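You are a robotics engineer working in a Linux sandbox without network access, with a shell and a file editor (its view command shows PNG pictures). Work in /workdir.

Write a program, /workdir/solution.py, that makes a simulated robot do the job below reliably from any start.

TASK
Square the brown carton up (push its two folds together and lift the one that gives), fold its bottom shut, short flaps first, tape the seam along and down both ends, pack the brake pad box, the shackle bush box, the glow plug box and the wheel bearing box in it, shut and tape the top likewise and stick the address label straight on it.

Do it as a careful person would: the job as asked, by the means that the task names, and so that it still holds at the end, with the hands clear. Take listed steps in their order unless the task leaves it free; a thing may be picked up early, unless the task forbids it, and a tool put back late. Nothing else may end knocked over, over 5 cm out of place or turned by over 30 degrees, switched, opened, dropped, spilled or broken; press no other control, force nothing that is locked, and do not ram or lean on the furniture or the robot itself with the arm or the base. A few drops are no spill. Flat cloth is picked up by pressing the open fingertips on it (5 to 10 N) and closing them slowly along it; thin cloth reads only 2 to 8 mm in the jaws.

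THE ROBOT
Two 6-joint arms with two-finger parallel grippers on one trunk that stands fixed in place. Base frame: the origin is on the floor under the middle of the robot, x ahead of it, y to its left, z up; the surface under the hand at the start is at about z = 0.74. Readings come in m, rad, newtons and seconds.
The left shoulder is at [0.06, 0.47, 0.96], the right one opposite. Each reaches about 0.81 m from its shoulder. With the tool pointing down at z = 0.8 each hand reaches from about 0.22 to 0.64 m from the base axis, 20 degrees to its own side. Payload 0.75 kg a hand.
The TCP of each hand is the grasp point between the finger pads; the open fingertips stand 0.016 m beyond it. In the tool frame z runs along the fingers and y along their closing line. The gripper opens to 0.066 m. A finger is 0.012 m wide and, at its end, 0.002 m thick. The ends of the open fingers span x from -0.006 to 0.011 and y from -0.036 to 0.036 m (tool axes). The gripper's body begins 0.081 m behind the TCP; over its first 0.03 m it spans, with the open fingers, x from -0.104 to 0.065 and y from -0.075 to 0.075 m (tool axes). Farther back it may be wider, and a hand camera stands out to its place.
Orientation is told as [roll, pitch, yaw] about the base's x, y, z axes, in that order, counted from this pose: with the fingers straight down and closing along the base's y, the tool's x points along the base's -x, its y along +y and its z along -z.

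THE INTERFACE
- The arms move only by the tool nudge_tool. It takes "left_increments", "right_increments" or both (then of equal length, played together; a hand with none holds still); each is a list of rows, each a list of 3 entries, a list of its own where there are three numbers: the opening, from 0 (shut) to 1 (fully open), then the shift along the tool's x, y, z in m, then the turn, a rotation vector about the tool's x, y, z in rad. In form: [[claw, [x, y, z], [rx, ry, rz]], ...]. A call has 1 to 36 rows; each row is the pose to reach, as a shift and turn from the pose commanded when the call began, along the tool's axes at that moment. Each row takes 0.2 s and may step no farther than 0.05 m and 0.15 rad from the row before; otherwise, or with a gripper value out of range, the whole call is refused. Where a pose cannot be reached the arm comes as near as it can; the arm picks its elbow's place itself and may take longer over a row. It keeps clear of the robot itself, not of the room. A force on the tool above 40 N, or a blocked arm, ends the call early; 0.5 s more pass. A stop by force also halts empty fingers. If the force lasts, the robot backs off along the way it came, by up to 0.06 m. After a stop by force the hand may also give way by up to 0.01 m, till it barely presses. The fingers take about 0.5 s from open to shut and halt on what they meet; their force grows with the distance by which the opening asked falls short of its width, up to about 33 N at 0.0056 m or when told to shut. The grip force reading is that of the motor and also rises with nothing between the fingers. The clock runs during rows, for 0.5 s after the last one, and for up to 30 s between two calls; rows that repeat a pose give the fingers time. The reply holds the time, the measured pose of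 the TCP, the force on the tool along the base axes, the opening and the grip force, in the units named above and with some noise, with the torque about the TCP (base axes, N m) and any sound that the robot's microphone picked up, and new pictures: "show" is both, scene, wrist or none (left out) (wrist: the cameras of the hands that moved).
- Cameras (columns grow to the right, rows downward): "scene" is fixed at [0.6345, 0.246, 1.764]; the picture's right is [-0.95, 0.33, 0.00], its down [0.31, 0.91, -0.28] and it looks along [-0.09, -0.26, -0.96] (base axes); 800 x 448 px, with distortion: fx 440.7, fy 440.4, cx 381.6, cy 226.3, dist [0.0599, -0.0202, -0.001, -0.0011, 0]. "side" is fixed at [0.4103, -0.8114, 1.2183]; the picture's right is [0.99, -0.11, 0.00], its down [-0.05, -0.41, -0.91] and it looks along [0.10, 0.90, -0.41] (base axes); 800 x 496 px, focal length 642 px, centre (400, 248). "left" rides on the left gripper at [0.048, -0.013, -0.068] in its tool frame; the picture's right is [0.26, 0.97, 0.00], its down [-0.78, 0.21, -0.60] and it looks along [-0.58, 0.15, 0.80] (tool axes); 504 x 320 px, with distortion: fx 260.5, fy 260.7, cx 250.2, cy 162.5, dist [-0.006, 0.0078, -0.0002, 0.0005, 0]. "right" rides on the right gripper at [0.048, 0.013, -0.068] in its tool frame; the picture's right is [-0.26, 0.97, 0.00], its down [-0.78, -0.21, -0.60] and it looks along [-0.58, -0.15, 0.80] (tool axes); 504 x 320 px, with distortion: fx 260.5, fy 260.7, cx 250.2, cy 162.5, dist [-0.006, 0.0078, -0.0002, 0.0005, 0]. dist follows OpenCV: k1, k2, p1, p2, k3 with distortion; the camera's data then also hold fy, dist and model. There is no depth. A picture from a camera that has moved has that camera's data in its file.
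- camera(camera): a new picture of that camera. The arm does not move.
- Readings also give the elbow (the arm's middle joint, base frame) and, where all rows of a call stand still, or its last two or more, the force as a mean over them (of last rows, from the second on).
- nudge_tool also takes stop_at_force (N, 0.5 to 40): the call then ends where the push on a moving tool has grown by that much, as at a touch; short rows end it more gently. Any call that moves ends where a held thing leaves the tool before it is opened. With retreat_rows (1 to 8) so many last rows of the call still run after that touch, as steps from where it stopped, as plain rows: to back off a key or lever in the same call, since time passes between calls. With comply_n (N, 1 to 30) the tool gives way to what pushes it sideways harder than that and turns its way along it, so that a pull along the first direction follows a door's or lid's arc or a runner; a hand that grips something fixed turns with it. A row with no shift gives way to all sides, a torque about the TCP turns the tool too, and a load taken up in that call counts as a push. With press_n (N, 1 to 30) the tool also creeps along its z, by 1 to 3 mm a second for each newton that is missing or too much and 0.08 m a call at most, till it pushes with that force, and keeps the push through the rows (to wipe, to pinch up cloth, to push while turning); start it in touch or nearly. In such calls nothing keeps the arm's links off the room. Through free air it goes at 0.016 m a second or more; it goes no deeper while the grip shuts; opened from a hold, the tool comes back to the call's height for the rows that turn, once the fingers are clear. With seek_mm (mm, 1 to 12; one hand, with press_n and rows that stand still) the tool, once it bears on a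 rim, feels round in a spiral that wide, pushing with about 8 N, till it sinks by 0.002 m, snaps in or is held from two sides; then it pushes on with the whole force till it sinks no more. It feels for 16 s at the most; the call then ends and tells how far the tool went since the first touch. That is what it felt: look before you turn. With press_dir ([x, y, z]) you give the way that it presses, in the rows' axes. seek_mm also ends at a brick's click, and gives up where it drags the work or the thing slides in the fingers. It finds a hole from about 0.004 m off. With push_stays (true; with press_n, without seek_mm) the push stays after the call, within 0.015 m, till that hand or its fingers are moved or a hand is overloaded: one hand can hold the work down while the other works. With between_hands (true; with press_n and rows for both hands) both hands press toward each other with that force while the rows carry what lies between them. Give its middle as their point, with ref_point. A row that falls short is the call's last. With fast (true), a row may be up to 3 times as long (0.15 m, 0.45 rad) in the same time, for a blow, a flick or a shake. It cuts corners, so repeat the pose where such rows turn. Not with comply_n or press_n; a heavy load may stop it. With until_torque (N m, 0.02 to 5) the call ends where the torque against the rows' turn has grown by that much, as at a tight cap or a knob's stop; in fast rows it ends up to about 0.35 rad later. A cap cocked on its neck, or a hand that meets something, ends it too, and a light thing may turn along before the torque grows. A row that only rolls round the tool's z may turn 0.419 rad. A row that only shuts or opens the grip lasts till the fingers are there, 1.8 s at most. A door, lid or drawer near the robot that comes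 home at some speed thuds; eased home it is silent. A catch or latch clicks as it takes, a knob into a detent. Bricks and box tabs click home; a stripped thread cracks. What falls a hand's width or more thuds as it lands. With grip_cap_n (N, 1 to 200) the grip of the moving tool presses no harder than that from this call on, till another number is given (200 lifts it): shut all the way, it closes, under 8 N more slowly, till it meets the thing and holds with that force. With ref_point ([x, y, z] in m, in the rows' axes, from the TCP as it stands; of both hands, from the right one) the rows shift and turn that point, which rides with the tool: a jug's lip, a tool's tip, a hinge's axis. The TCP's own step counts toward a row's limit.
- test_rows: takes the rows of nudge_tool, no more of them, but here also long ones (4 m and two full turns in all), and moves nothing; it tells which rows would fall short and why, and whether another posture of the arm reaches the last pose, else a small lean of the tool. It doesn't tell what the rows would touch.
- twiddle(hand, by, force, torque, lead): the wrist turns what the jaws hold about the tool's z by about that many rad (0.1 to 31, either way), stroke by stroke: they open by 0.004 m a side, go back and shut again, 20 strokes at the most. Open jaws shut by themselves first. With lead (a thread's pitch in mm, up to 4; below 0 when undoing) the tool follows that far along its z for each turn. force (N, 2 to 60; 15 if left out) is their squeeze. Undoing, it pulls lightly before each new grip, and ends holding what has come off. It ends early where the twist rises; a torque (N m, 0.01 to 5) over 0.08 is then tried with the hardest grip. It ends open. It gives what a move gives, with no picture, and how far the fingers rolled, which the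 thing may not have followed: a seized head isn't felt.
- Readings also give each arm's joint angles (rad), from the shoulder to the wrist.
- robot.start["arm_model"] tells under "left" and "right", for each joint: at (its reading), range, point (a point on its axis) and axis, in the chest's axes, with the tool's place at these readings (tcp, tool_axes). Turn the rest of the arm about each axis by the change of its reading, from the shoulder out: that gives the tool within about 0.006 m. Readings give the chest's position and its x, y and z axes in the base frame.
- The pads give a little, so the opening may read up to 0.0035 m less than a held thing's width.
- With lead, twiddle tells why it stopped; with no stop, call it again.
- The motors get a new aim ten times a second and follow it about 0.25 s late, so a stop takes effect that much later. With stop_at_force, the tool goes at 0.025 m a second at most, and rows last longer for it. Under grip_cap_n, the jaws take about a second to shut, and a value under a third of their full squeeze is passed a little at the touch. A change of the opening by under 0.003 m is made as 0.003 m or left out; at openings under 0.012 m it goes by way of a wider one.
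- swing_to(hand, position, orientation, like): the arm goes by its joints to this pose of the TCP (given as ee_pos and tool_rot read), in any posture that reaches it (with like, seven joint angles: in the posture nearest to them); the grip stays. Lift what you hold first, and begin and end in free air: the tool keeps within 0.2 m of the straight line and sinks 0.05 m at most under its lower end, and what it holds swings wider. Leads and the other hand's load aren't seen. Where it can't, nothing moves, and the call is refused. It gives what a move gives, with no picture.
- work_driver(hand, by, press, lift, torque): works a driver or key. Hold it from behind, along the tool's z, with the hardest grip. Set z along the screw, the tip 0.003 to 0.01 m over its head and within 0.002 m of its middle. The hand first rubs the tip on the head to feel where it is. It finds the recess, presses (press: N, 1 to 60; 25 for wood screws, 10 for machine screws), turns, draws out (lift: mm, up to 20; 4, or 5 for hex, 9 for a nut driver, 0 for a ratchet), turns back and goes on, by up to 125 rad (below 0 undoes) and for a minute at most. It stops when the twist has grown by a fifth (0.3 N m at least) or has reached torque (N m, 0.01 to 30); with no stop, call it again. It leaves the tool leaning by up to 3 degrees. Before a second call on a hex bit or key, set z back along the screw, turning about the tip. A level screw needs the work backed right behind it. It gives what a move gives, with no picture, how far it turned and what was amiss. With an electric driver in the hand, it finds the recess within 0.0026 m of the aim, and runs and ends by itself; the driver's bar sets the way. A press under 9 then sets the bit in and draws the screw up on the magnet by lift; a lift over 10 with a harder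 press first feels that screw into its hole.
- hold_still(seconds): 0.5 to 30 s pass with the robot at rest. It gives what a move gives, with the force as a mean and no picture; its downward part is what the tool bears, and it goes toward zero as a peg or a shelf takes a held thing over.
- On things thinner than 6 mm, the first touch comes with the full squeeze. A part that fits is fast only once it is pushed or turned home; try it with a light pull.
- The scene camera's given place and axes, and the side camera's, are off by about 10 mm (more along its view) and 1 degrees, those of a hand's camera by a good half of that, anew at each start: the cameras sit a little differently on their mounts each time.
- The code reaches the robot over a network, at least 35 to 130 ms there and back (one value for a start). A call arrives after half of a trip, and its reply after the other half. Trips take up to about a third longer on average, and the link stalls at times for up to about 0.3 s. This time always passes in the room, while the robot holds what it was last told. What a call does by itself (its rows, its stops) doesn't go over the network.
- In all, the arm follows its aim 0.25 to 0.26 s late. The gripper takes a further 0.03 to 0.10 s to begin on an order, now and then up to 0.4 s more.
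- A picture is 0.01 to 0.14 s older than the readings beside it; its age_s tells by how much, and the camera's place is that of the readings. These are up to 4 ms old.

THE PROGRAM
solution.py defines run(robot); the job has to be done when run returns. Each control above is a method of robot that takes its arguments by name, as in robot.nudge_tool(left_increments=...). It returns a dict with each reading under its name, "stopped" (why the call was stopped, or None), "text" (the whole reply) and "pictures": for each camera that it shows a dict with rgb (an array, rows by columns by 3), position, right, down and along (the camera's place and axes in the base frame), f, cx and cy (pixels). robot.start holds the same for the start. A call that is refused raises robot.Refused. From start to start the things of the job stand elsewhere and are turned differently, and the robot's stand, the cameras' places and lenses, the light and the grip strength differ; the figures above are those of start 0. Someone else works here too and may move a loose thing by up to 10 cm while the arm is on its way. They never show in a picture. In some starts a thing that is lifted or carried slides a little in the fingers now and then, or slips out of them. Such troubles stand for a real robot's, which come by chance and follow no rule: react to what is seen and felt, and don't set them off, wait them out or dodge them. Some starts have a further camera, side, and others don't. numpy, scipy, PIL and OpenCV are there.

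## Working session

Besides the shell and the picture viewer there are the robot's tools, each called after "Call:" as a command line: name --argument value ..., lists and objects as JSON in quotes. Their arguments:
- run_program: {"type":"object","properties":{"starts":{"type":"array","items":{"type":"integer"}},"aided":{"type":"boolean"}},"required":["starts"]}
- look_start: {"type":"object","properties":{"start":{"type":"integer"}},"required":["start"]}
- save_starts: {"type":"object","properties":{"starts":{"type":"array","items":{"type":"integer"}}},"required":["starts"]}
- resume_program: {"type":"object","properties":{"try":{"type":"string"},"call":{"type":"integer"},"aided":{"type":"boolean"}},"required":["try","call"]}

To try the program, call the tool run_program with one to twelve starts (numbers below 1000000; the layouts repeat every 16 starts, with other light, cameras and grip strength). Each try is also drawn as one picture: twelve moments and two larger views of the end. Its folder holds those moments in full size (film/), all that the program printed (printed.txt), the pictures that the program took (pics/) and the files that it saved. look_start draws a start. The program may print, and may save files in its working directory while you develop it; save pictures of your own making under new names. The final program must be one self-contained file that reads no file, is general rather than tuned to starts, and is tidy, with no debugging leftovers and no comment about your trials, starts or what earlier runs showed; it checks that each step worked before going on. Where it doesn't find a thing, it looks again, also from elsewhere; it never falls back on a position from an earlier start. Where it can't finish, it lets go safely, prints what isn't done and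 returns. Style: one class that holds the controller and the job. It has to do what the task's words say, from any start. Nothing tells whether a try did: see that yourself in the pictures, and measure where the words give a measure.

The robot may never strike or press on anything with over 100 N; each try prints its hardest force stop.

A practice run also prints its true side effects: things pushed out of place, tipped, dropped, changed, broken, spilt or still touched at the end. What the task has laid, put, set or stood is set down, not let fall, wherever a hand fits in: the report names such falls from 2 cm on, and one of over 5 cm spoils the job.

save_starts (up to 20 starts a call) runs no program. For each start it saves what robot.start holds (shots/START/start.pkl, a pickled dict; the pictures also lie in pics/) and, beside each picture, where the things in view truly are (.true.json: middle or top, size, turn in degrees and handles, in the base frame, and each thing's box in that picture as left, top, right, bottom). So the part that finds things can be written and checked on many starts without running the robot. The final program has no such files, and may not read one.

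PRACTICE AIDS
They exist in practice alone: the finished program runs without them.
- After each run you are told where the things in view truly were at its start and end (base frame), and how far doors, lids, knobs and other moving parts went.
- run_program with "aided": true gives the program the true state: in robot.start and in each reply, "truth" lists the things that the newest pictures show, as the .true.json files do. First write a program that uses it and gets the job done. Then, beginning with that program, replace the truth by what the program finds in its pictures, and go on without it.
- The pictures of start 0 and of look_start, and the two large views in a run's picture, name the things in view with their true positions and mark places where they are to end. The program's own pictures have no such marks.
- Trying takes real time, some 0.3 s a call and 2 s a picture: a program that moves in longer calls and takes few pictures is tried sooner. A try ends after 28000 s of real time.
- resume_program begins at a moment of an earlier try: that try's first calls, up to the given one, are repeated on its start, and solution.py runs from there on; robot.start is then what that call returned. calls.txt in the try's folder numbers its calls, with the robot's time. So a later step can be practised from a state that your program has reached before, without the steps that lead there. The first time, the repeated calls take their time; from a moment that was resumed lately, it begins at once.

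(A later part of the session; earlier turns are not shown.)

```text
truly, at the start (base frame, m): brown carton middle [0.371, -0.074, 0.742], turned -71.0 degrees; brake pad box middle [0.615, 0.171, 0.759], turned 21.0 degrees; brown carton inside top [0.329, -0.089, 0.818], turned -71.0 degrees; shackle bush box middle [0.407, 0.132, 0.76], turned 67.0 degrees; glow plug box middle [0.31, 0.138, 0.752], turned -104.0 degrees; wheel bearing box middle [0.501, 0.084, 0.751], turned -86.0 degrees; address label middle [0.409, 0.285, 0.815], turned -90.0 degrees; label feeder middle [0.435, 0.285, 0.777], turned -90.0 degrees; brown carton front bottom flap middle [0.287, -0.103, 0.742], turned to 0.0 degrees (shut 90.0, open 0.0); brown carton left bottom flap middle [0.279, -0.069, 0.748], turned to 0.0 degrees (shut 90.0, open 0.0); brown carton back bottom flap middle [0.336, -0.245, 0.751], turned to 0.0 degrees (shut 90.0, open 0.0); brown carton left top flap middle [0.44, -0.013, 0.748], turned to 0.0 degrees (shut 90.0, open 0.0); brown carton left wall middle [0.359, -0.041, 0.748], turned to 2.0 degrees (shut 90.0, open 0.0); brown carton back wall middle [0.42, -0.216, 0.751], turned to 178.0 degrees (shut 90.0, open 0.0); brown carton front top flap middle [0.455, -0.045, 0.742], turned to 0.0 degrees (shut 90.0, open 0.0); brown carton back top flap middle [0.504, -0.187, 0.751], turned to 0.0 degrees (shut 90.0, open 0.0)
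truly, at the end (base frame, m): brown carton middle [0.369, -0.21, 0.792], turned 164.0 degrees; brake pad box middle [0.364, -0.133, 0.765], turned -105.0 degrees; brown carton inside top [0.39, -0.137, 0.748], turned 164.0 degrees; shackle bush box middle [0.416, -0.145, 0.766], turned 73.0 degrees; glow plug box middle [0.391, -0.139, 0.796], turned -105.0 degrees; wheel bearing box middle [0.387, -0.138, 0.819], turned -106.0 degrees; address label middle [0.397, -0.103, 0.845], turned -106.0 degrees; brown carton front top flap middle [0.379, -0.174, 0.843], turned to 90.2 degrees (shut 90.0, open 0.0); brown carton back top flap middle [0.398, -0.099, 0.843], turned to 90.3 degrees (shut 90.0, open 0.0); red tape gun middle [0.456, -0.428, 0.769], turned 6.0 degrees; brown carton right top flap middle [0.318, -0.115, 0.839], turned to 90.0 degrees (shut 90.0, open 0.0); label feeder middle [0.435, 0.285, 0.777], turned -90.0 degrees; brown carton back wall middle [0.409, -0.062, 0.792], turned to 90.9 degrees (shut 90.0, open 0.0); brown carton left top flap middle [0.459, -0.157, 0.839], turned to 90.0 degrees (shut 90.0, open 0.0); seventeen millimetre socket middle [0.317, -0.529, 0.76], turned -90.0 degrees; fifteen millimetre socket middle [0.317, -0.585, 0.76], turned -90.0 degrees
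truly, parts that move: brown carton front bottom flap turns from 90 (shut) to 0 (open) degrees: 0 at the start, 0 to 90.4 on the way, 90 at the end; brown carton left bottom flap turns from 90 (shut) to 0 (open) degrees: 0 at the start, 0 to 159.1 on the way, 89.7 at the end; brown carton back bottom flap turns from 90 (shut) to 0 (open) degrees: 0 at the start, -2.1 to 90.3 on the way, 90 at the end; brown carton left top flap turns from 90 (shut) to 0 (open) degrees: 0 at the start, -1.5 to 159.3 on the way, 90 at the end; brown carton left wall turns from 90 (shut) to 0 (open) degrees: 2 at the start, 2 to 135 on the way, 89.1 at the end; brown carton back wall turns from 90 (shut) to 0 (open) degrees: 178 at the start, 45 to 178 on the way, 90.9 at the end; brown carton front top flap turns from 90 (shut) to 0 (open) degrees: 0 at the start, -104.1 to 90.3 on the way, 90.2 at the end; brown carton back top flap turns from 90 (shut) to 0 (open) degrees: 0 at the start, -103.7 to 90.4 on the way, 90.3 at the end
tape the bottom: a move ended early: stopped in row 4 (right hand): the held thing left the tool; the commanded pose is now the measured one
The carton is packed, taped and labelled.

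start 169: the program ran to its end; ended at 1108 s after 503 calls; force stops 0; side effects: none; picture: runs/147_start169/film.png
truly, at the start (base frame, m): brown carton middle [0.392, -0.118, 0.742], turned -92.0 degrees; brake pad box middle [0.341, 0.061, 0.759], turned 0.0 degrees; brown carton inside top [0.348, -0.117, 0.818], turned -92.0 degrees; shackle bush box middle [0.467, 0.051, 0.76], turned 166.0 degrees; glow plug box middle [0.479, 0.233, 0.752], turned 91.0 degrees; wheel bearing box middle [0.565, 0.058, 0.751], turned -85.0 degrees; address label middle [0.334, 0.188, 0.815], turned -89.0 degrees; label feeder middle [0.36, 0.188, 0.777], turned -89.0 degrees; brown carton left bottom flap middle [0.308, -0.081, 0.748], turned to 0.0 degrees (shut 90.0, open 0.0); brown carton front bottom flap middle [0.304, -0.116, 0.742], turned to 0.0 degrees (shut 90.0, open 0.0); brown carton left wall middle [0.393, -0.083, 0.748], turned to 2.0 degrees (shut 90.0, open 0.0); brown carton back bottom flap middle [0.299, -0.266, 0.751], turned to 0.0 degrees (shut 90.0, open 0.0); brown carton back wall middle [0.388, -0.268, 0.751], turned to 178.0 degrees (shut 90.0, open 0.0); brown carton left top flap middle [0.478, -0.086, 0.748], turned to 0.0 degrees (shut 90.0, open 0.0); brown carton front top flap middle [0.481, -0.121, 0.742], turned to 0.0 degrees (shut 90.0, open 0.0); brown carton back top flap middle [0.477, -0.271, 0.751], turned to 0.0 degrees (shut 90.0, open 0.0)
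truly, at the end (base frame, m): brown carton middle [0.371, -0.213, 0.792], turned 165.0 degrees; brake pad box middle [0.364, -0.137, 0.765], turned -105.0 degrees; brown carton inside top [0.391, -0.139, 0.748], turned 165.0 degrees; shackle bush box middle [0.415, -0.147, 0.766], turned -105.0 degrees; glow plug box middle [0.392, -0.14, 0.796], turned 75.0 degrees; wheel bearing box middle [0.39, -0.14, 0.819], turned -107.0 degrees; address label middle [0.4, -0.106, 0.845], turned -106.0 degrees; label feeder middle [0.36, 0.188, 0.777], turned -89.0 degrees; brown carton front top flap middle [0.381, -0.177, 0.843], turned to 90.1 degrees (shut 90.0, open 0.0); brown carton back top flap middle [0.4, -0.102, 0.843], turned to 90.3 degrees (shut 90.0, open 0.0); red tape gun middle [0.453, -0.475, 0.769], turned 5.0 degrees; brown carton left top flap middle [0.462, -0.159, 0.839], turned to 90.0 degrees (shut 90.0, open 0.0); brown carton right top flap middle [0.32, -0.119, 0.839], turned to 90.0 degrees (shut 90.0, open 0.0); brown carton back wall middle [0.411, -0.065, 0.792], turned to 90.5 degrees (shut 90.0, open 0.0); seventeen millimetre socket middle [0.317, -0.579, 0.76], turned -90.0 degrees; brown carton right wall middle [0.283, -0.109, 0.792], turned to 89.5 degrees (shut 90.0, open 0.0)
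truly, parts that move: brown carton left bottom flap turns from 90 (shut) to 0 (open) degrees: 0 at the start, 0 to 158.2 on the way, 89.7 at the end; brown carton front bottom flap turns from 90 (shut) to 0 (open) degrees: 0 at the start, 0 to 90.3 on the way, 90 at the end; brown carton left wall turns from 90 (shut) to 0 (open) degrees: 2 at the start, 2 to 135 on the way, 89.5 at the end; brown carton back bottom flap turns from 90 (shut) to 0 (open) degrees: 0 at the start, -2.1 to 90.4 on the way, 90 at the end; brown carton back wall turns from 90 (shut) to 0 (open) degrees: 178 at the start, 45 to 178 on the way, 90.5 at the end; brown carton left top flap turns from 90 (shut) to 0 (open) degrees: 0 at the start, 0 to 163.5 on the way, 90 at the end; brown carton front top flap turns from 90 (shut) to 0 (open) degrees: 0 at the start, -102.4 to 90.3 on the way, 90.1 at the end; brown carton back top flap turns from 90 (shut) to 0 (open) degrees: 0 at the start, -103.1 to 90.4 on the way, 90.3 at the end
The carton is packed, taped and labelled.

start 170: the program ran to its end; ended at 1109 s after 509 calls; force stops 0; side effects: none; picture: runs/147_start170/film.png
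truly, at the start (base frame, m): brown carton middle [0.44, -0.091, 0.742], turned -68.0 degrees; brake pad box middle [0.333, 0.115, 0.759], turned 71.0 degrees; brown carton inside top [0.398, -0.107, 0.818], turned -68.0 degrees; shackle bush box middle [0.611, 0.13, 0.76], turned -37.0 degrees; glow plug box middle [0.433, 0.106, 0.752], turned -90.0 degrees; wheel bearing box middle [0.635, 0.244, 0.751], turned 97.0 degrees; address label middle [0.404, 0.259, 0.815], turned -97.0 degrees; label feeder middle [0.43, 0.256, 0.777], turned -97.0 degrees; brown carton left bottom flap middle [0.348, -0.09, 0.748], turned to 0.0 degrees (shut 90.0, open 0.0); brown carton front bottom flap middle [0.357, -0.124, 0.742], turned to 0.0 degrees (shut 90.0, open 0.0); brown carton left wall middle [0.427, -0.058, 0.748], turned to 2.0 degrees (shut 90.0, open 0.0); brown carton left top flap middle [0.505, -0.026, 0.748], turned to 0.0 degrees (shut 90.0, open 0.0); brown carton back bottom flap middle [0.413, -0.263, 0.751], turned to 0.0 degrees (shut 90.0, open 0.0); brown carton front top flap middle [0.522, -0.057, 0.742], turned to 0.0 degrees (shut 90.0, open 0.0); brown carton back wall middle [0.496, -0.23, 0.751], turned to 178.0 degrees (shut 90.0, open 0.0); brown carton right bottom flap middle [0.43, -0.294, 0.744], turned to -0.0 degrees (shut 90.0, open 0.0)
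truly, at the end (base frame, m): brown carton middle [0.373, -0.215, 0.792], turned 164.0 degrees; brake pad box middle [0.367, -0.135, 0.765], turned 75.0 degrees; brown carton inside top [0.394, -0.141, 0.748], turned 164.0 degrees; shackle bush box middle [0.417, -0.152, 0.766], turned -103.0 degrees; glow plug box middle [0.393, -0.141, 0.796], turned 76.0 degrees; wheel bearing box middle [0.39, -0.143, 0.819], turned 166.0 degrees; address label middle [0.401, -0.108, 0.845], turned -107.0 degrees; brown carton front top flap middle [0.383, -0.179, 0.843], turned to 90.2 degrees (shut 90.0, open 0.0); brown carton back top flap middle [0.4, -0.103, 0.843], turned to 90.3 degrees (shut 90.0, open 0.0); label feeder middle [0.43, 0.256, 0.777], turned -97.0 degrees; red tape gun middle [0.466, -0.441, 0.769], turned -7.0 degrees; brown carton right top flap middle [0.321, -0.12, 0.839], turned to 90.0 degrees (shut 90.0, open 0.0); brown carton left top flap middle [0.462, -0.161, 0.839], turned to 90.0 degrees (shut 90.0, open 0.0); brown carton back wall middle [0.41, -0.066, 0.792], turned to 91.8 degrees (shut 90.0, open 0.0); seventeen millimetre socket middle [0.317, -0.529, 0.76], turned -90.0 degrees; fifteen millimetre socket middle [0.317, -0.585, 0.76], turned -90.0 degrees
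truly, parts that move: brown carton left bottom flap turns from 90 (shut) to 0 (open) degrees: 0 at the start, 0 to 163.8 on the way, 89.7 at the end; brown carton front bottom flap turns from 90 (shut) to 0 (open) degrees: 0 at the start, 0 to 90.4 on the way, 90 at the end; brown carton left wall turns from 90 (shut) to 0 (open) degrees: 2 at the start, 2 to 135 on the way, 88.2 at the end; brown carton left top flap turns from 90 (shut) to 0 (open) degrees: 0 at the start, -1.3 to 161.9 on the way, 90 at the end; brown carton back bottom flap turns from 90 (shut) to 0 (open) degrees: 0 at the start, -2.3 to 90.4 on the way, 90 at the end; brown carton front top flap turns from 90 (shut) to 0 (open) degrees: 0 at the start, -104.1 to 90.4 on the way, 90.2 at the end; brown carton back wall turns from 90 (shut) to 0 (open) degrees: 178 at the start, 45 to 178 on the way, 91.8 at the end; brown carton right bottom flap turns from 90 (shut) to 0 (open) degrees: -0 at the start, -0 to 159.8 on the way, 89.7 at the end
pack the wheel bearing box: the wheel bearing box is not in the jaws
The carton is packed, taped and labelled.

start 171: the program ran to its end; ended at 1139 s after 524 calls; force stops 0; side effects: none; picture: runs/147_start171/film.png
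truly, at the start (base frame, m): brown carton middle [0.42, -0.2, 0.742], turned -121.0 degrees; brake pad box middle [0.254, 0.094, 0.759], turned 94.0 degrees; brown carton inside top [0.382, -0.177, 0.818], turned -121.0 degrees; shackle bush box middle [0.588, 0.167, 0.76], turned 123.0 degrees; glow plug box middle [0.345, 0.042, 0.752], turned 115.0 degrees; wheel bearing box middle [0.454, -0.005, 0.751], turned -84.0 degrees; address label middle [0.341, 0.179, 0.815], turned -85.0 degrees; brown carton left wall middle [0.438, -0.17, 0.748], turned to 2.0 degrees (shut 90.0, open 0.0); brown carton left bottom flap middle [0.365, -0.126, 0.748], turned to 0.0 degrees (shut 90.0, open 0.0); brown carton front bottom flap middle [0.344, -0.155, 0.742], turned to 0.0 degrees (shut 90.0, open 0.0); brown carton left top flap middle [0.511, -0.213, 0.748], turned to 0.0 degrees (shut 90.0, open 0.0); brown carton front top flap middle [0.497, -0.245, 0.742], turned to 0.0 degrees (shut 90.0, open 0.0); brown carton back wall middle [0.344, -0.329, 0.751], turned to 178.0 degrees (shut 90.0, open 0.0); brown carton back bottom flap middle [0.268, -0.284, 0.751], turned to 0.0 degrees (shut 90.0, open 0.0); brown carton back top flap middle [0.421, -0.374, 0.751], turned to 0.0 degrees (shut 90.0, open 0.0); brown carton right wall middle [0.326, -0.359, 0.744], turned to 2.0 degrees (shut 90.0, open 0.0)
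truly, at the end (base frame, m): brown carton middle [0.371, -0.236, 0.792], turned 164.0 degrees; brake pad box middle [0.364, -0.156, 0.765], turned 76.0 degrees; brown carton inside top [0.391, -0.162, 0.748], turned 164.0 degrees; shackle bush box middle [0.415, -0.171, 0.766], turned 76.0 degrees; glow plug box middle [0.39, -0.158, 0.796], turned 76.0 degrees; wheel bearing box middle [0.386, -0.161, 0.819], turned -102.0 degrees; address label middle [0.396, -0.128, 0.845], turned -105.0 degrees; label feeder middle [0.366, 0.181, 0.777], turned -85.0 degrees; brown carton front top flap middle [0.381, -0.199, 0.843], turned to 90.2 degrees (shut 90.0, open 0.0); brown carton left top flap middle [0.46, -0.182, 0.839], turned to 90.0 degrees (shut 90.0, open 0.0); red tape gun middle [0.42, -0.529, 0.769], turned 2.0 degrees; brown carton back top flap middle [0.397, -0.123, 0.843], turned to 90.3 degrees (shut 90.0, open 0.0); brown carton right top flap middle [0.318, -0.14, 0.839], turned to 90.0 degrees (shut 90.0, open 0.0); brown carton back wall middle [0.407, -0.087, 0.792], turned to 92.0 degrees (shut 90.0, open 0.0); brown carton left wall middle [0.497, -0.192, 0.792], turned to 88.0 degrees (shut 90.0, open 0.0); brown carton right wall middle [0.281, -0.131, 0.792], turned to 88.0 degrees (shut 90.0, open 0.0)
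truly, parts that move: brown carton left wall turns from 90 (shut) to 0 (open) degrees: 2 at the start, 2 to 135 on the way, 88 at the end; brown carton left bottom flap turns from 90 (shut) to 0 (open) degrees: 0 at the start, 0 to 160 on the way, 89.7 at the end; brown carton front bottom flap turns from 90 (shut) to 0 (open) degrees: 0 at the start, 0 to 90.3 on the way, 90 at the end; brown carton left top flap turns from 90 (shut) to 0 (open) degrees: 0 at the start, 0 to 160.2 on the way, 90 at the end; brown carton front top flap turns from 90 (shut) to 0 (open) degrees: 0 at the start, -102.9 to 90.4 on the way, 90.2 at the end; brown carton back wall turns from 90 (shut) to 0 (open) degrees: 178 at the start, 45 to 178 on the way, 92 at the end; brown carton back bottom flap turns from 90 (shut) to 0 (open) degrees: 0 at the start, -2.2 to 90.3 on the way, 90 at the end; brown carton back top flap turns from 90 (shut) to 0 (open) degrees: 0 at the start, -104.7 to 90.3 on the way, 90.3 at the end
tape the bottom: a move ended early: stopped in row 28 (right hand): the held thing left the tool; the commanded pose is now the measured one
The carton is packed, taped and labelled.
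```

```bash
cd /workdir; python3 dev/keys.py runs/147_start16{0,1,2,3,4,5}; cp /tmp/a.jpg /tmp/k1.jpg; python3 dev/keys.py runs/147_start16{6,7,8,9} runs/147_start17{0,1}; cp /tmp/a.jpg /tmp/k2.jpg; cat dev/keys.py
```

```text
import sys,cv2,numpy as np,os,subprocess
subprocess.run(['python3','/workdir/dev/sheet.py',*sys.argv[1:]],capture_output=True)
rows=[]
for f in sys.argv[1:]:
    I=cv2.imread(f'/tmp/sheet_{os.path.basename(f)}.jpg'); h=254
    T=[I[r*h:(r+1)*h,c*400:(c+1)*400] for r in range(I.shape[0]//h) for c in range(3)]
    r=np.hstack([T[2][:190,60:300],T[3][:190,140:380],T[8][:190,60:300],T[9][:190,140:380],T[-1][30:220,80:380]])
    cv2.putText(r,f[-3:],(2,185),0,0.6,(0,0,255),2); rows.append(r)
cv2.imwrite('/tmp/a.jpg',np.vstack(rows))
```

View /tmp/k1.jpg

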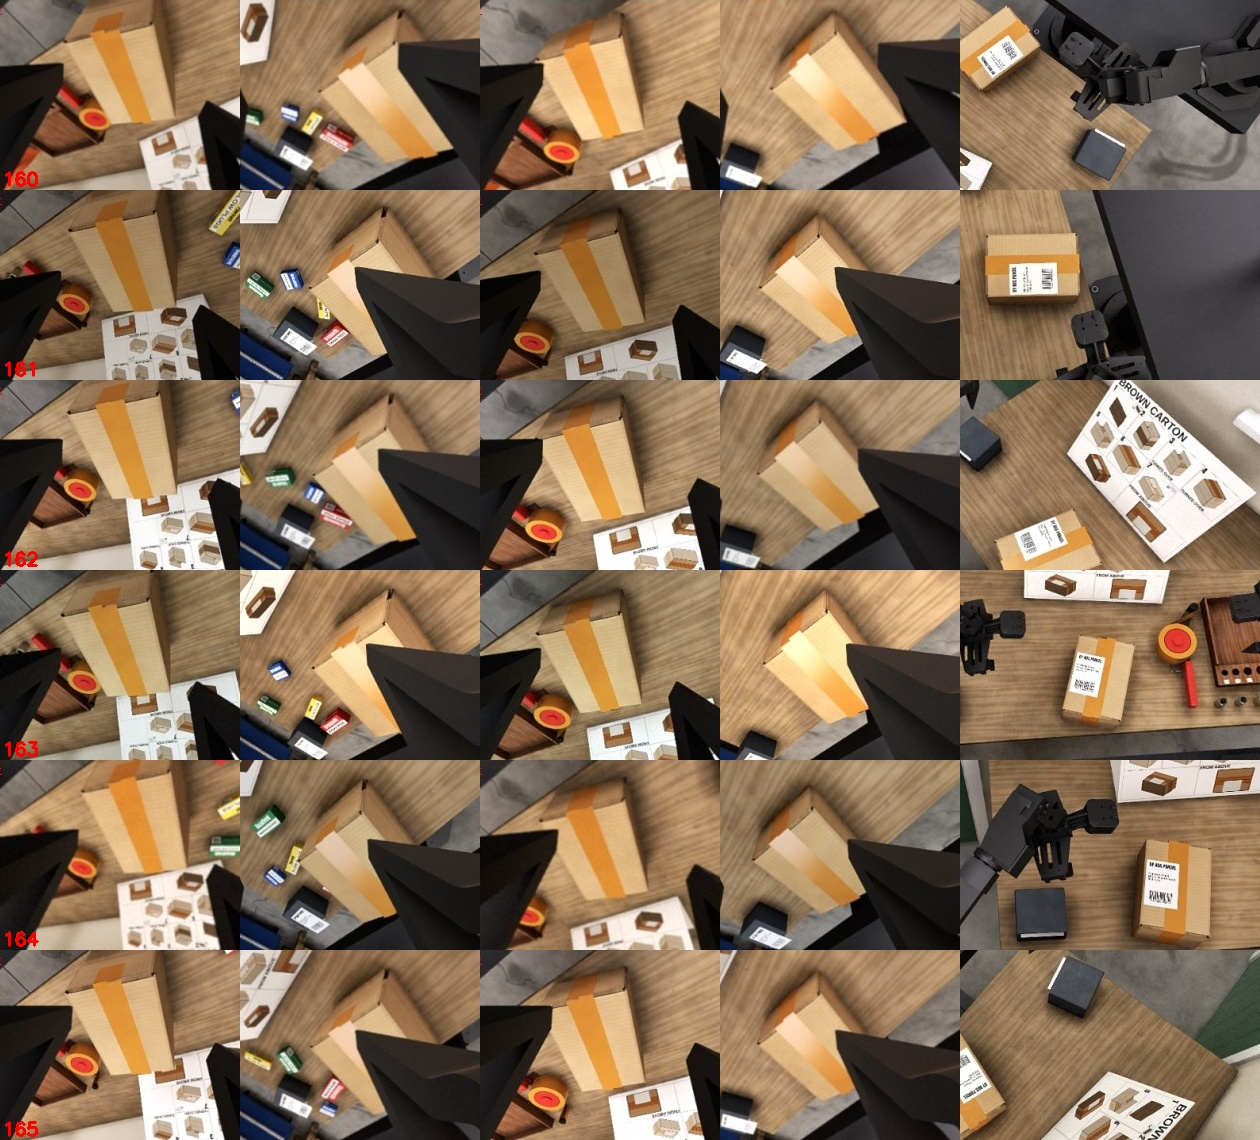

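View /tmp/k2.jpg

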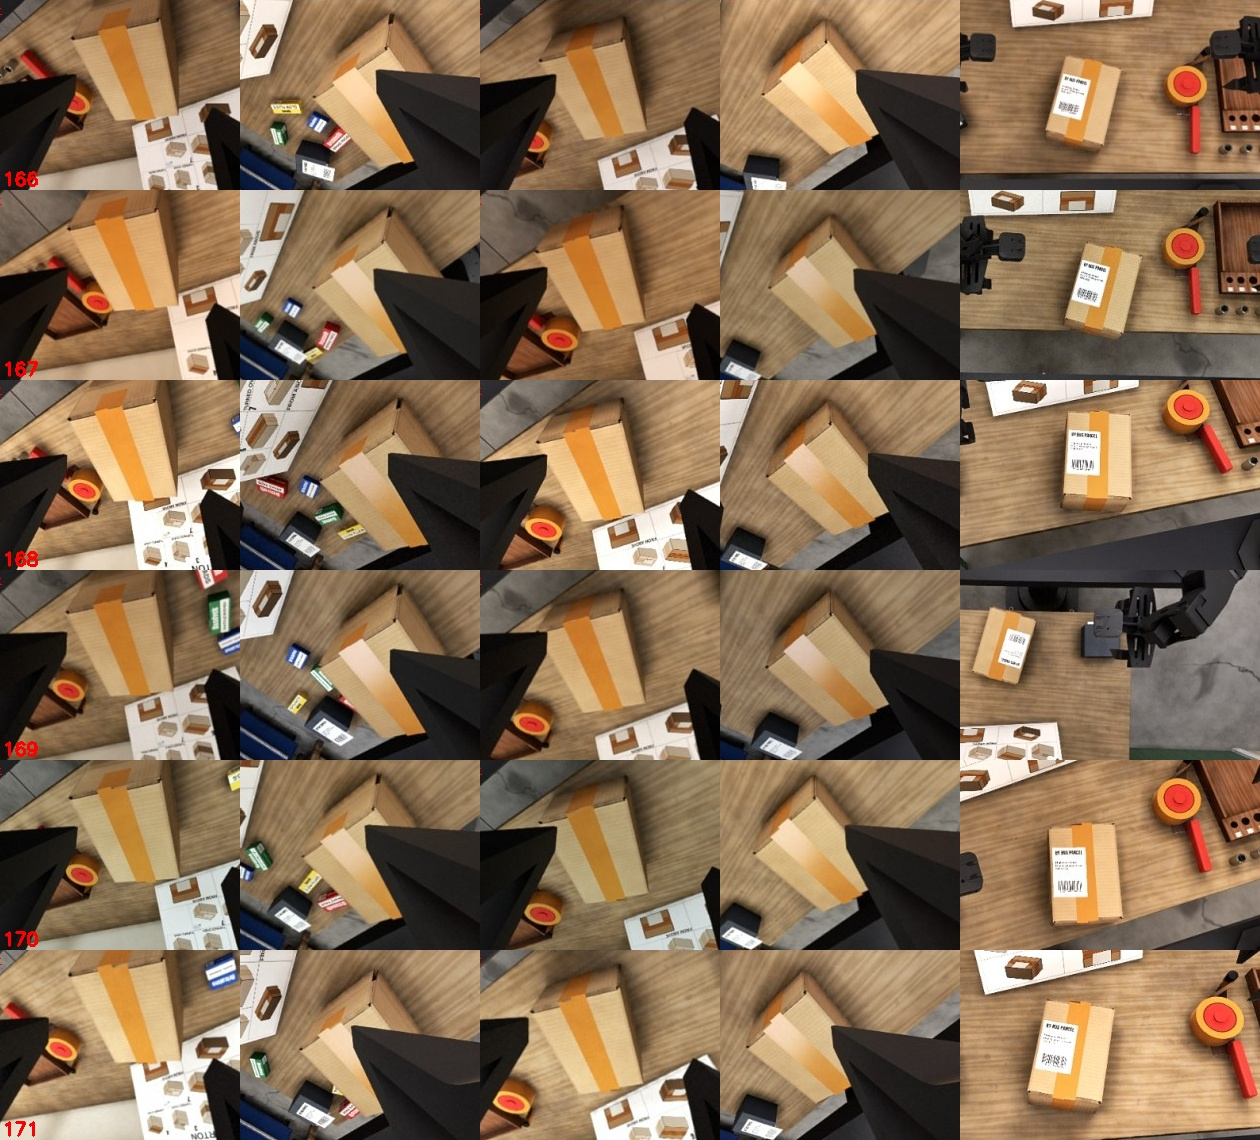

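Call:
run_program --starts '[172,173,174,175,1000,2001,3010,4019,5028,6037,7046,8055]'

```text
start 172: the program ran to its end; ended at 1153 s after 528 calls; force stops 0; side effects: none; picture: runs/148_start172/film.png
truly, at the start (base frame, m): brown carton middle [0.455, -0.025, 0.742], turned -90.0 degrees; brake pad box middle [0.33, 0.177, 0.759], turned -94.0 degrees; brown carton inside top [0.41, -0.025, 0.818], turned -90.0 degrees; shackle bush box middle [0.678, 0.224, 0.76], turned 68.0 degrees; glow plug box middle [0.415, 0.177, 0.752], turned -91.0 degrees; wheel bearing box middle [0.542, 0.268, 0.751], turned 94.0 degrees; address label middle [0.39, 0.317, 0.815], turned -90.0 degrees; label feeder middle [0.416, 0.317, 0.777], turned -90.0 degrees; brown carton left bottom flap middle [0.37, 0.01, 0.748], turned to 0.0 degrees (shut 90.0, open 0.0); brown carton front bottom flap middle [0.366, -0.025, 0.742], turned to 0.0 degrees (shut 90.0, open 0.0); brown carton left wall middle [0.455, 0.01, 0.748], turned to 2.0 degrees (shut 90.0, open 0.0); brown carton back bottom flap middle [0.366, -0.175, 0.751], turned to 0.0 degrees (shut 90.0, open 0.0); brown carton back wall middle [0.455, -0.175, 0.751], turned to 178.0 degrees (shut 90.0, open 0.0); brown carton right bottom flap middle [0.37, -0.21, 0.744], turned to -0.0 degrees (shut 90.0, open 0.0); brown carton left top flap middle [0.54, 0.01, 0.748], turned to 0.0 degrees (shut 90.0, open 0.0); brown carton right wall middle [0.455, -0.21, 0.744], turned to 2.0 degrees (shut 90.0, open 0.0)
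truly, at the end (base frame, m): brown carton middle [0.367, -0.216, 0.792], turned 163.0 degrees; brake pad box middle [0.362, -0.138, 0.765], turned -105.0 degrees; brown carton inside top [0.388, -0.143, 0.748], turned 163.0 degrees; shackle bush box middle [0.412, -0.153, 0.766], turned 75.0 degrees; glow plug box middle [0.391, -0.144, 0.796], turned 75.0 degrees; wheel bearing box middle [0.387, -0.143, 0.819], turned -106.0 degrees; address label middle [0.399, -0.109, 0.845], turned -107.0 degrees; brown carton front top flap middle [0.377, -0.18, 0.843], turned to 90.2 degrees (shut 90.0, open 0.0); brown carton back top flap middle [0.396, -0.105, 0.843], turned to 90.3 degrees (shut 90.0, open 0.0); red tape gun middle [0.459, -0.381, 0.769], turned -1.0 degrees; seventeen millimetre socket middle [0.317, -0.479, 0.76], turned -90.0 degrees; brown carton left top flap middle [0.457, -0.164, 0.839], turned to 90.0 degrees (shut 90.0, open 0.0); brown carton right top flap middle [0.316, -0.12, 0.839], turned to 90.0 degrees (shut 90.0, open 0.0); brown carton back wall middle [0.407, -0.068, 0.792], turned to 91.5 degrees (shut 90.0, open 0.0); label feeder middle [0.416, 0.317, 0.777], turned -90.0 degrees; fifteen millimetre socket middle [0.317, -0.535, 0.76], turned -90.0 degrees
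truly, parts that move: brown carton left bottom flap turns from 90 (shut) to 0 (open) degrees: 0 at the start, 0 to 161 on the way, 89.7 at the end; brown carton front bottom flap turns from 90 (shut) to 0 (open) degrees: 0 at the start, 0 to 90.3 on the way, 90 at the end; brown carton left wall turns from 90 (shut) to 0 (open) degrees: 2 at the start, 2 to 135 on the way, 88.5 at the end; brown carton back bottom flap turns from 90 (shut) to 0 (open) degrees: 0 at the start, -1.8 to 90.3 on the way, 90 at the end; brown carton back wall turns from 90 (shut) to 0 (open) degrees: 178 at the start, 45 to 178 on the way, 91.5 at the end; brown carton right bottom flap turns from 90 (shut) to 0 (open) degrees: -0 at the start, -0 to 163.6 on the way, 89.7 at the end; brown carton left top flap turns from 90 (shut) to 0 (open) degrees: 0 at the start, 0 to 160.3 on the way, 90 at the end; brown carton right wall turns from 90 (shut) to 0 (open) degrees: 2 at the start, 2 to 135 on the way, 88.5 at the end
pack the wheel bearing box: a move ended early: stopped in row 5 (right hand): the held thing left the tool; the commanded pose is now the measured one
The carton is packed, taped and labelled.

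start 173: the program ran to its end; ended at 726 s after 366 calls; force stops 0; side effects: none; picture: runs/148_start173/film.png
truly, at the start (base frame, m): brown carton middle [0.384, -0.106, 0.742], turned -81.0 degrees; brake pad box middle [0.354, 0.115, 0.759], turned 11.0 degrees; brown carton inside top [0.34, -0.112, 0.818], turned -81.0 degrees; shackle bush box middle [0.56, 0.237, 0.76], turned -19.0 degrees; glow plug box middle [0.675, 0.184, 0.752], turned -95.0 degrees; wheel bearing box middle [0.476, 0.106, 0.751], turned -146.0 degrees; address label middle [0.328, 0.272, 0.815], turned -111.0 degrees; brown carton left bottom flap middle [0.295, -0.084, 0.748], turned to 0.0 degrees (shut 90.0, open 0.0); brown carton front bottom flap middle [0.296, -0.119, 0.742], turned to 0.0 degrees (shut 90.0, open 0.0); brown carton left wall middle [0.379, -0.071, 0.748], turned to 2.0 degrees (shut 90.0, open 0.0); label feeder middle [0.352, 0.262, 0.777], turned -111.0 degrees; brown carton back bottom flap middle [0.319, -0.267, 0.751], turned to 0.0 degrees (shut 90.0, open 0.0); brown carton back wall middle [0.407, -0.254, 0.751], turned to 178.0 degrees (shut 90.0, open 0.0); brown carton left top flap middle [0.463, -0.058, 0.748], turned to 0.0 degrees (shut 90.0, open 0.0); brown carton front top flap middle [0.472, -0.092, 0.742], turned to 0.0 degrees (shut 90.0, open 0.0); brown carton back top flap middle [0.495, -0.24, 0.751], turned to 0.0 degrees (shut 90.0, open 0.0)
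truly, at the end (base frame, m): brown carton middle [0.375, -0.316, 0.792], turned 180.0 degrees; brake pad box middle [0.347, -0.239, 0.765], turned 90.0 degrees; brown carton inside top [0.375, -0.239, 0.748], turned 180.0 degrees; shackle bush box middle [0.403, -0.24, 0.766], turned 90.0 degrees; glow plug box middle [0.703, 0.179, 0.752], turned -95.0 degrees; wheel bearing box middle [0.476, 0.106, 0.751], turned -146.0 degrees; address label middle [0.328, 0.272, 0.815], turned -111.0 degrees; brown carton front top flap middle [0.375, -0.347, 0.865], turned to -54.0 degrees (shut 90.0, open 0.0); brown carton right top flap middle [0.262, -0.239, 0.877], turned to -0.0 degrees (shut 90.0, open 0.0); brown carton left top flap middle [0.487, -0.239, 0.877], turned to -0.9 degrees (shut 90.0, open 0.0); label feeder middle [0.352, 0.262, 0.777], turned -111.0 degrees; brown carton back top flap middle [0.373, -0.131, 0.866], turned to -53.6 degrees (shut 90.0, open 0.0); red tape gun middle [0.472, -0.44, 0.769], turned -6.0 degrees; seventeen millimetre socket middle [0.317, -0.529, 0.76], turned -90.0 degrees; brown carton right wall middle [0.262, -0.238, 0.792], turned to 89.0 degrees (shut 90.0, open 0.0); brown carton left wall middle [0.486, -0.239, 0.792], turned to 89.0 degrees (shut 90.0, open 0.0)
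truly, parts that move: brown carton left bottom flap turns from 90 (shut) to 0 (open) degrees: 0 at the start, 0 to 158.6 on the way, 89.8 at the end; brown carton front bottom flap turns from 90 (shut) to 0 (open) degrees: 0 at the start, 0 to 90.3 on the way, 90.1 at the end; brown carton left wall turns from 90 (shut) to 0 (open) degrees: 2 at the start, 2 to 135 on the way, 89 at the end; brown carton back bottom flap turns from 90 (shut) to 0 (open) degrees: 0 at the start, -2 to 90.3 on the way, 90 at the end; brown carton back wall turns from 90 (shut) to 0 (open) degrees: 178 at the start, 45 to 178 on the way, 91 at the end; brown carton left top flap turns from 90 (shut) to 0 (open) degrees: 0 at the start, -0.9 to 0 on the way, -0.9 at the end; brown carton front top flap turns from 90 (shut) to 0 (open) degrees: 0 at the start, -104.4 to 2 on the way, -54 at the end; brown carton back top flap turns from 90 (shut) to 0 (open) degrees: 0 at the start, -103.3 to 1.8 on the way, -53.6 at the end
pack the glow plug box: the glow plug box is not in the jaws
pack the glow plug box: the glow plug box is out of reach
pack the glow plug box: the glow plug box is out of reach
pack the glow plug box: the glow plug box is out of reach
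pack the glow plug box: the glow plug box is out of reach
pack the glow plug box: the glow plug box is out of reach
Not done: pack the glow plug box, pack the wheel bearing box, bring the carton back, fold the top's short flaps, fold the top's long flaps, tape the top, stick the label on

start 174: the program ran to its end; ended at 1101 s after 508 calls; force stops 0; side effects: none; picture: runs/148_start174/film.png
truly, at the start (base frame, m): brown carton middle [0.47, -0.059, 0.742], turned -86.0 degrees; brake pad box middle [0.408, 0.119, 0.759], turned -162.0 degrees; brown carton inside top [0.425, -0.062, 0.818], turned -86.0 degrees; shackle bush box middle [0.544, 0.29, 0.76], turned 110.0 degrees; glow plug box middle [0.61, 0.189, 0.752], turned 166.0 degrees; wheel bearing box middle [0.556, 0.106, 0.751], turned -83.0 degrees; address label middle [0.362, 0.27, 0.815], turned -79.0 degrees; label feeder middle [0.388, 0.276, 0.777], turned -79.0 degrees; brown carton front bottom flap middle [0.381, -0.064, 0.742], turned to 0.0 degrees (shut 90.0, open 0.0); brown carton left bottom flap middle [0.383, -0.029, 0.748], turned to 0.0 degrees (shut 90.0, open 0.0); brown carton back bottom flap middle [0.391, -0.214, 0.751], turned to 0.0 degrees (shut 90.0, open 0.0); brown carton right bottom flap middle [0.397, -0.249, 0.744], turned to -0.0 degrees (shut 90.0, open 0.0); brown carton left wall middle [0.467, -0.024, 0.748], turned to 2.0 degrees (shut 90.0, open 0.0); brown carton back wall middle [0.479, -0.208, 0.751], turned to 178.0 degrees (shut 90.0, open 0.0); brown carton left top flap middle [0.552, -0.018, 0.748], turned to 0.0 degrees (shut 90.0, open 0.0); brown carton front top flap middle [0.558, -0.053, 0.742], turned to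 0.0 degrees (shut 90.0, open 0.0)
truly, at the end (base frame, m): brown carton middle [0.377, -0.215, 0.792], turned 164.0 degrees; brake pad box middle [0.371, -0.135, 0.765], turned -105.0 degrees; brown carton inside top [0.399, -0.142, 0.748], turned 164.0 degrees; shackle bush box middle [0.423, -0.149, 0.766], turned -105.0 degrees; glow plug box middle [0.396, -0.144, 0.796], turned -105.0 degrees; wheel bearing box middle [0.395, -0.141, 0.819], turned -107.0 degrees; address label middle [0.405, -0.108, 0.845], turned -108.0 degrees; brown carton front top flap middle [0.388, -0.179, 0.843], turned to 90.2 degrees (shut 90.0, open 0.0); brown carton back top flap middle [0.405, -0.103, 0.843], turned to 90.3 degrees (shut 90.0, open 0.0); red tape gun middle [0.461, -0.44, 0.769], turned -7.0 degrees; label feeder middle [0.388, 0.276, 0.777], turned -79.0 degrees; brown carton left top flap middle [0.467, -0.163, 0.839], turned to 90.0 degrees (shut 90.0, open 0.0); brown carton right top flap middle [0.326, -0.119, 0.839], turned to 90.0 degrees (shut 90.0, open 0.0); brown carton back wall middle [0.416, -0.067, 0.792], turned to 91.8 degrees (shut 90.0, open 0.0); seventeen millimetre socket middle [0.317, -0.529, 0.76], turned -90.0 degrees; fifteen millimetre socket middle [0.317, -0.585, 0.76], turned -90.0 degrees
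truly, parts that move: brown carton front bottom flap turns from 90 (shut) to 0 (open) degrees: 0 at the start, 0 to 90.3 on the way, 90 at the end; brown carton left bottom flap turns from 90 (shut) to 0 (open) degrees: 0 at the start, 0 to 163.2 on the way, 89.7 at the end; brown carton back bottom flap turns from 90 (shut) to 0 (open) degrees: 0 at the start, -2.3 to 90.3 on the way, 90 at the end; brown carton right bottom flap turns from 90 (shut) to 0 (open) degrees: -0 at the start, -0 to 165.7 on the way, 89.7 at the end; brown carton left wall turns from 90 (shut) to 0 (open) degrees: 2 at the start, 2 to 135 on the way, 88.2 at the end; brown carton back wall turns from 90 (shut) to 0 (open) degrees: 178 at the start, 45 to 178 on the way, 91.8 at the end; brown carton left top flap turns from 90 (shut) to 0 (open) degrees: 0 at the start, -0.6 to 172 on the way, 90 at the end; brown carton front top flap turns from 90 (shut) to 0 (open) degrees: 0 at the start, -103.6 to 90.3 on the way, 90.2 at the end
The carton is packed, taped and labelled.

start 175: the program ran to its end; ended at 1074 s after 499 calls; force stops 0; side effects: none; picture: runs/148_start175/film.png
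truly, at the start (base frame, m): brown carton middle [0.405, -0.125, 0.742], turned -90.0 degrees; brake pad box middle [0.296, 0.049, 0.759], turned 74.0 degrees; brown carton inside top [0.36, -0.125, 0.818], turned -90.0 degrees; shackle bush box middle [0.527, 0.168, 0.76], turned -37.0 degrees; glow plug box middle [0.577, 0.08, 0.752], turned -12.0 degrees; wheel bearing box middle [0.436, 0.042, 0.751], turned -44.0 degrees; address label middle [0.34, 0.217, 0.815], turned -90.0 degrees; label feeder middle [0.366, 0.217, 0.777], turned -90.0 degrees; brown carton left bottom flap middle [0.32, -0.09, 0.748], turned to 0.0 degrees (shut 90.0, open 0.0); brown carton front bottom flap middle [0.316, -0.125, 0.742], turned to 0.0 degrees (shut 90.0, open 0.0); brown carton left wall middle [0.405, -0.09, 0.748], turned to 2.0 degrees (shut 90.0, open 0.0); brown carton back bottom flap middle [0.316, -0.275, 0.751], turned to 0.0 degrees (shut 90.0, open 0.0); brown carton back wall middle [0.405, -0.275, 0.751], turned to 178.0 degrees (shut 90.0, open 0.0); brown carton left top flap middle [0.49, -0.09, 0.748], turned to 0.0 degrees (shut 90.0, open 0.0); brown carton front top flap middle [0.494, -0.125, 0.742], turned to 0.0 degrees (shut 90.0, open 0.0); brown carton back top flap middle [0.494, -0.275, 0.751], turned to 0.0 degrees (shut 90.0, open 0.0)
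truly, at the end (base frame, m): brown carton middle [0.374, -0.222, 0.792], turned 165.0 degrees; brake pad box middle [0.369, -0.144, 0.765], turned 75.0 degrees; brown carton inside top [0.393, -0.148, 0.748], turned 165.0 degrees; shackle bush box middle [0.42, -0.156, 0.766], turned 75.0 degrees; glow plug box middle [0.395, -0.15, 0.796], turned -105.0 degrees; wheel bearing box middle [0.393, -0.152, 0.819], turned -16.0 degrees; address label middle [0.403, -0.115, 0.845], turned -105.0 degrees; label feeder middle [0.366, 0.217, 0.777], turned -90.0 degrees; brown carton front top flap middle [0.384, -0.185, 0.843], turned to 90.2 degrees (shut 90.0, open 0.0); red tape gun middle [0.409, -0.478, 0.769], turned 4.0 degrees; brown carton back top flap middle [0.404, -0.111, 0.843], turned to 90.3 degrees (shut 90.0, open 0.0); brown carton left top flap middle [0.465, -0.167, 0.839], turned to 90.0 degrees (shut 90.0, open 0.0); brown carton right top flap middle [0.322, -0.129, 0.839], turned to 90.0 degrees (shut 90.0, open 0.0); brown carton back wall middle [0.414, -0.074, 0.792], turned to 89.9 degrees (shut 90.0, open 0.0); seventeen millimetre socket middle [0.267, -0.579, 0.76], turned -90.0 degrees; brown carton right wall middle [0.286, -0.119, 0.792], turned to 90.1 degrees (shut 90.0, open 0.0)
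truly, parts that move: brown carton left bottom flap turns from 90 (shut) to 0 (open) degrees: 0 at the start, 0 to 158.9 on the way, 89.7 at the end; brown carton front bottom flap turns from 90 (shut) to 0 (open) degrees: 0 at the start, 0 to 90.4 on the way, 90 at the end; brown carton left wall turns from 90 (shut) to 0 (open) degrees: 2 at the start, 2 to 135 on the way, 90.1 at the end; brown carton back bottom flap turns from 90 (shut) to 0 (open) degrees: 0 at the start, -2.6 to 90.4 on the way, 90 at the end; brown carton back wall turns from 90 (shut) to 0 (open) degrees: 178 at the start, 45 to 178 on the way, 89.9 at the end; brown carton left top flap turns from 90 (shut) to 0 (open) degrees: 0 at the start, -0.6 to 162.2 on the way, 90 at the end; brown carton front top flap turns from 90 (shut) to 0 (open) degrees: 0 at the start, -102.6 to 90.3 on the way, 90.2 at the end; brown carton back top flap turns from 90 (shut) to 0 (open) degrees: 0 at the start, -105.2 to 90.4 on the way, 90.3 at the end
The carton is packed, taped and labelled.

start 1000: the program ran to its end; ended at 1148 s after 529 calls; force stops 0; side effects: none; picture: runs/148_start1000/film.png
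truly, at the start (base frame, m): brown carton middle [0.371, -0.074, 0.742], turned -71.0 degrees; brake pad box middle [0.615, 0.171, 0.759], turned 21.0 degrees; brown carton inside top [0.329, -0.089, 0.818], turned -71.0 degrees; shackle bush box middle [0.407, 0.132, 0.76], turned 67.0 degrees; glow plug box middle [0.31, 0.138, 0.752], turned -104.0 degrees; wheel bearing box middle [0.501, 0.084, 0.751], turned -86.0 degrees; address label middle [0.409, 0.285, 0.815], turned -90.0 degrees; label feeder middle [0.435, 0.285, 0.777], turned -90.0 degrees; brown carton front bottom flap middle [0.287, -0.103, 0.742], turned to 0.0 degrees (shut 90.0, open 0.0); brown carton left bottom flap middle [0.279, -0.069, 0.748], turned to 0.0 degrees (shut 90.0, open 0.0); brown carton left wall middle [0.359, -0.041, 0.748], turned to 2.0 degrees (shut 90.0, open 0.0); brown carton back bottom flap middle [0.336, -0.245, 0.751], turned to 0.0 degrees (shut 90.0, open 0.0); brown carton back wall middle [0.42, -0.216, 0.751], turned to 178.0 degrees (shut 90.0, open 0.0); brown carton left top flap middle [0.44, -0.013, 0.748], turned to 0.0 degrees (shut 90.0, open 0.0); brown carton front top flap middle [0.455, -0.045, 0.742], turned to 0.0 degrees (shut 90.0, open 0.0); brown carton back top flap middle [0.504, -0.187, 0.751], turned to 0.0 degrees (shut 90.0, open 0.0)
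truly, at the end (base frame, m): brown carton middle [0.364, -0.21, 0.792], turned 163.0 degrees; brake pad box middle [0.361, -0.131, 0.765], turned -106.0 degrees; brown carton inside top [0.386, -0.137, 0.748], turned 163.0 degrees; shackle bush box middle [0.412, -0.146, 0.766], turned 74.0 degrees; glow plug box middle [0.389, -0.14, 0.796], turned -106.0 degrees; wheel bearing box middle [0.384, -0.139, 0.819], turned -107.0 degrees; address label middle [0.397, -0.104, 0.845], turned -108.0 degrees; brown carton front top flap middle [0.375, -0.174, 0.843], turned to 90.2 degrees (shut 90.0, open 0.0); brown carton back top flap middle [0.397, -0.099, 0.843], turned to 90.3 degrees (shut 90.0, open 0.0); red tape gun middle [0.456, -0.424, 0.769], turned 7.0 degrees; label feeder middle [0.435, 0.285, 0.777], turned -90.0 degrees; brown carton right top flap middle [0.315, -0.115, 0.839], turned to 90.0 degrees (shut 90.0, open 0.0); brown carton back wall middle [0.408, -0.063, 0.792], turned to 90.3 degrees (shut 90.0, open 0.0); brown carton left top flap middle [0.456, -0.158, 0.839], turned to 90.0 degrees (shut 90.0, open 0.0); seventeen millimetre socket middle [0.317, -0.529, 0.76], turned -90.0 degrees; fifteen millimetre socket middle [0.317, -0.585, 0.76], turned -90.0 degrees
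truly, parts that move: brown carton front bottom flap turns from 90 (shut) to 0 (open) degrees: 0 at the start, 0 to 90.4 on the way, 90 at the end; brown carton left bottom flap turns from 90 (shut) to 0 (open) degrees: 0 at the start, 0 to 159.6 on the way, 89.7 at the end; brown carton left wall turns from 90 (shut) to 0 (open) degrees: 2 at the start, 2 to 135 on the way, 89.7 at the end; brown carton back bottom flap turns from 90 (shut) to 0 (open) degrees: 0 at the start, -2.6 to 90.4 on the way, 90 at the end; brown carton back wall turns from 90 (shut) to 0 (open) degrees: 178 at the start, 45 to 178 on the way, 90.3 at the end; brown carton left top flap turns from 90 (shut) to 0 (open) degrees: 0 at the start, 0 to 162 on the way, 90 at the end; brown carton front top flap turns from 90 (shut) to 0 (open) degrees: 0 at the start, -104.4 to 90.3 on the way, 90.2 at the end; brown carton back top flap turns from 90 (shut) to 0 (open) degrees: 0 at the start, -104.4 to 90.3 on the way, 90.3 at the end
tape the bottom: a move ended early: stopped in row 5 (right hand): the held thing left the tool; the commanded pose is now the measured one
pack the shackle bush box: a move ended early: stopped in row 5 (left hand): the held thing left the tool; the commanded pose is now the measured one
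The carton is packed, taped and labelled.

start 2001: the program ran to its end; ended at 1093 s after 512 calls; force stops 0; side effects: none; picture: runs/148_start2001/film.png
truly, at the start (base frame, m): brown carton middle [0.373, -0.148, 0.742], turned -61.0 degrees; brake pad box middle [0.337, 0.139, 0.759], turned -91.0 degrees; brown carton inside top [0.334, -0.169, 0.818], turned -61.0 degrees; shackle bush box middle [0.633, 0.146, 0.76], turned -6.0 degrees; glow plug box middle [0.431, 0.067, 0.752], turned -54.0 degrees; wheel bearing box middle [0.556, 0.057, 0.751], turned 138.0 degrees; address label middle [0.423, 0.222, 0.815], turned -92.0 degrees; brown carton left wall middle [0.356, -0.117, 0.748], turned to 2.0 degrees (shut 90.0, open 0.0); brown carton left bottom flap middle [0.281, -0.158, 0.748], turned to 0.0 degrees (shut 90.0, open 0.0); brown carton front bottom flap middle [0.295, -0.191, 0.742], turned to 0.0 degrees (shut 90.0, open 0.0); brown carton left top flap middle [0.43, -0.076, 0.748], turned to 0.0 degrees (shut 90.0, open 0.0); brown carton front top flap middle [0.451, -0.105, 0.742], turned to 0.0 degrees (shut 90.0, open 0.0); label feeder middle [0.449, 0.221, 0.777], turned -92.0 degrees; brown carton back wall middle [0.445, -0.279, 0.751], turned to 178.0 degrees (shut 90.0, open 0.0); brown carton back bottom flap middle [0.367, -0.322, 0.751], turned to 0.0 degrees (shut 90.0, open 0.0); brown carton back top flap middle [0.523, -0.237, 0.751], turned to 0.0 degrees (shut 90.0, open 0.0)
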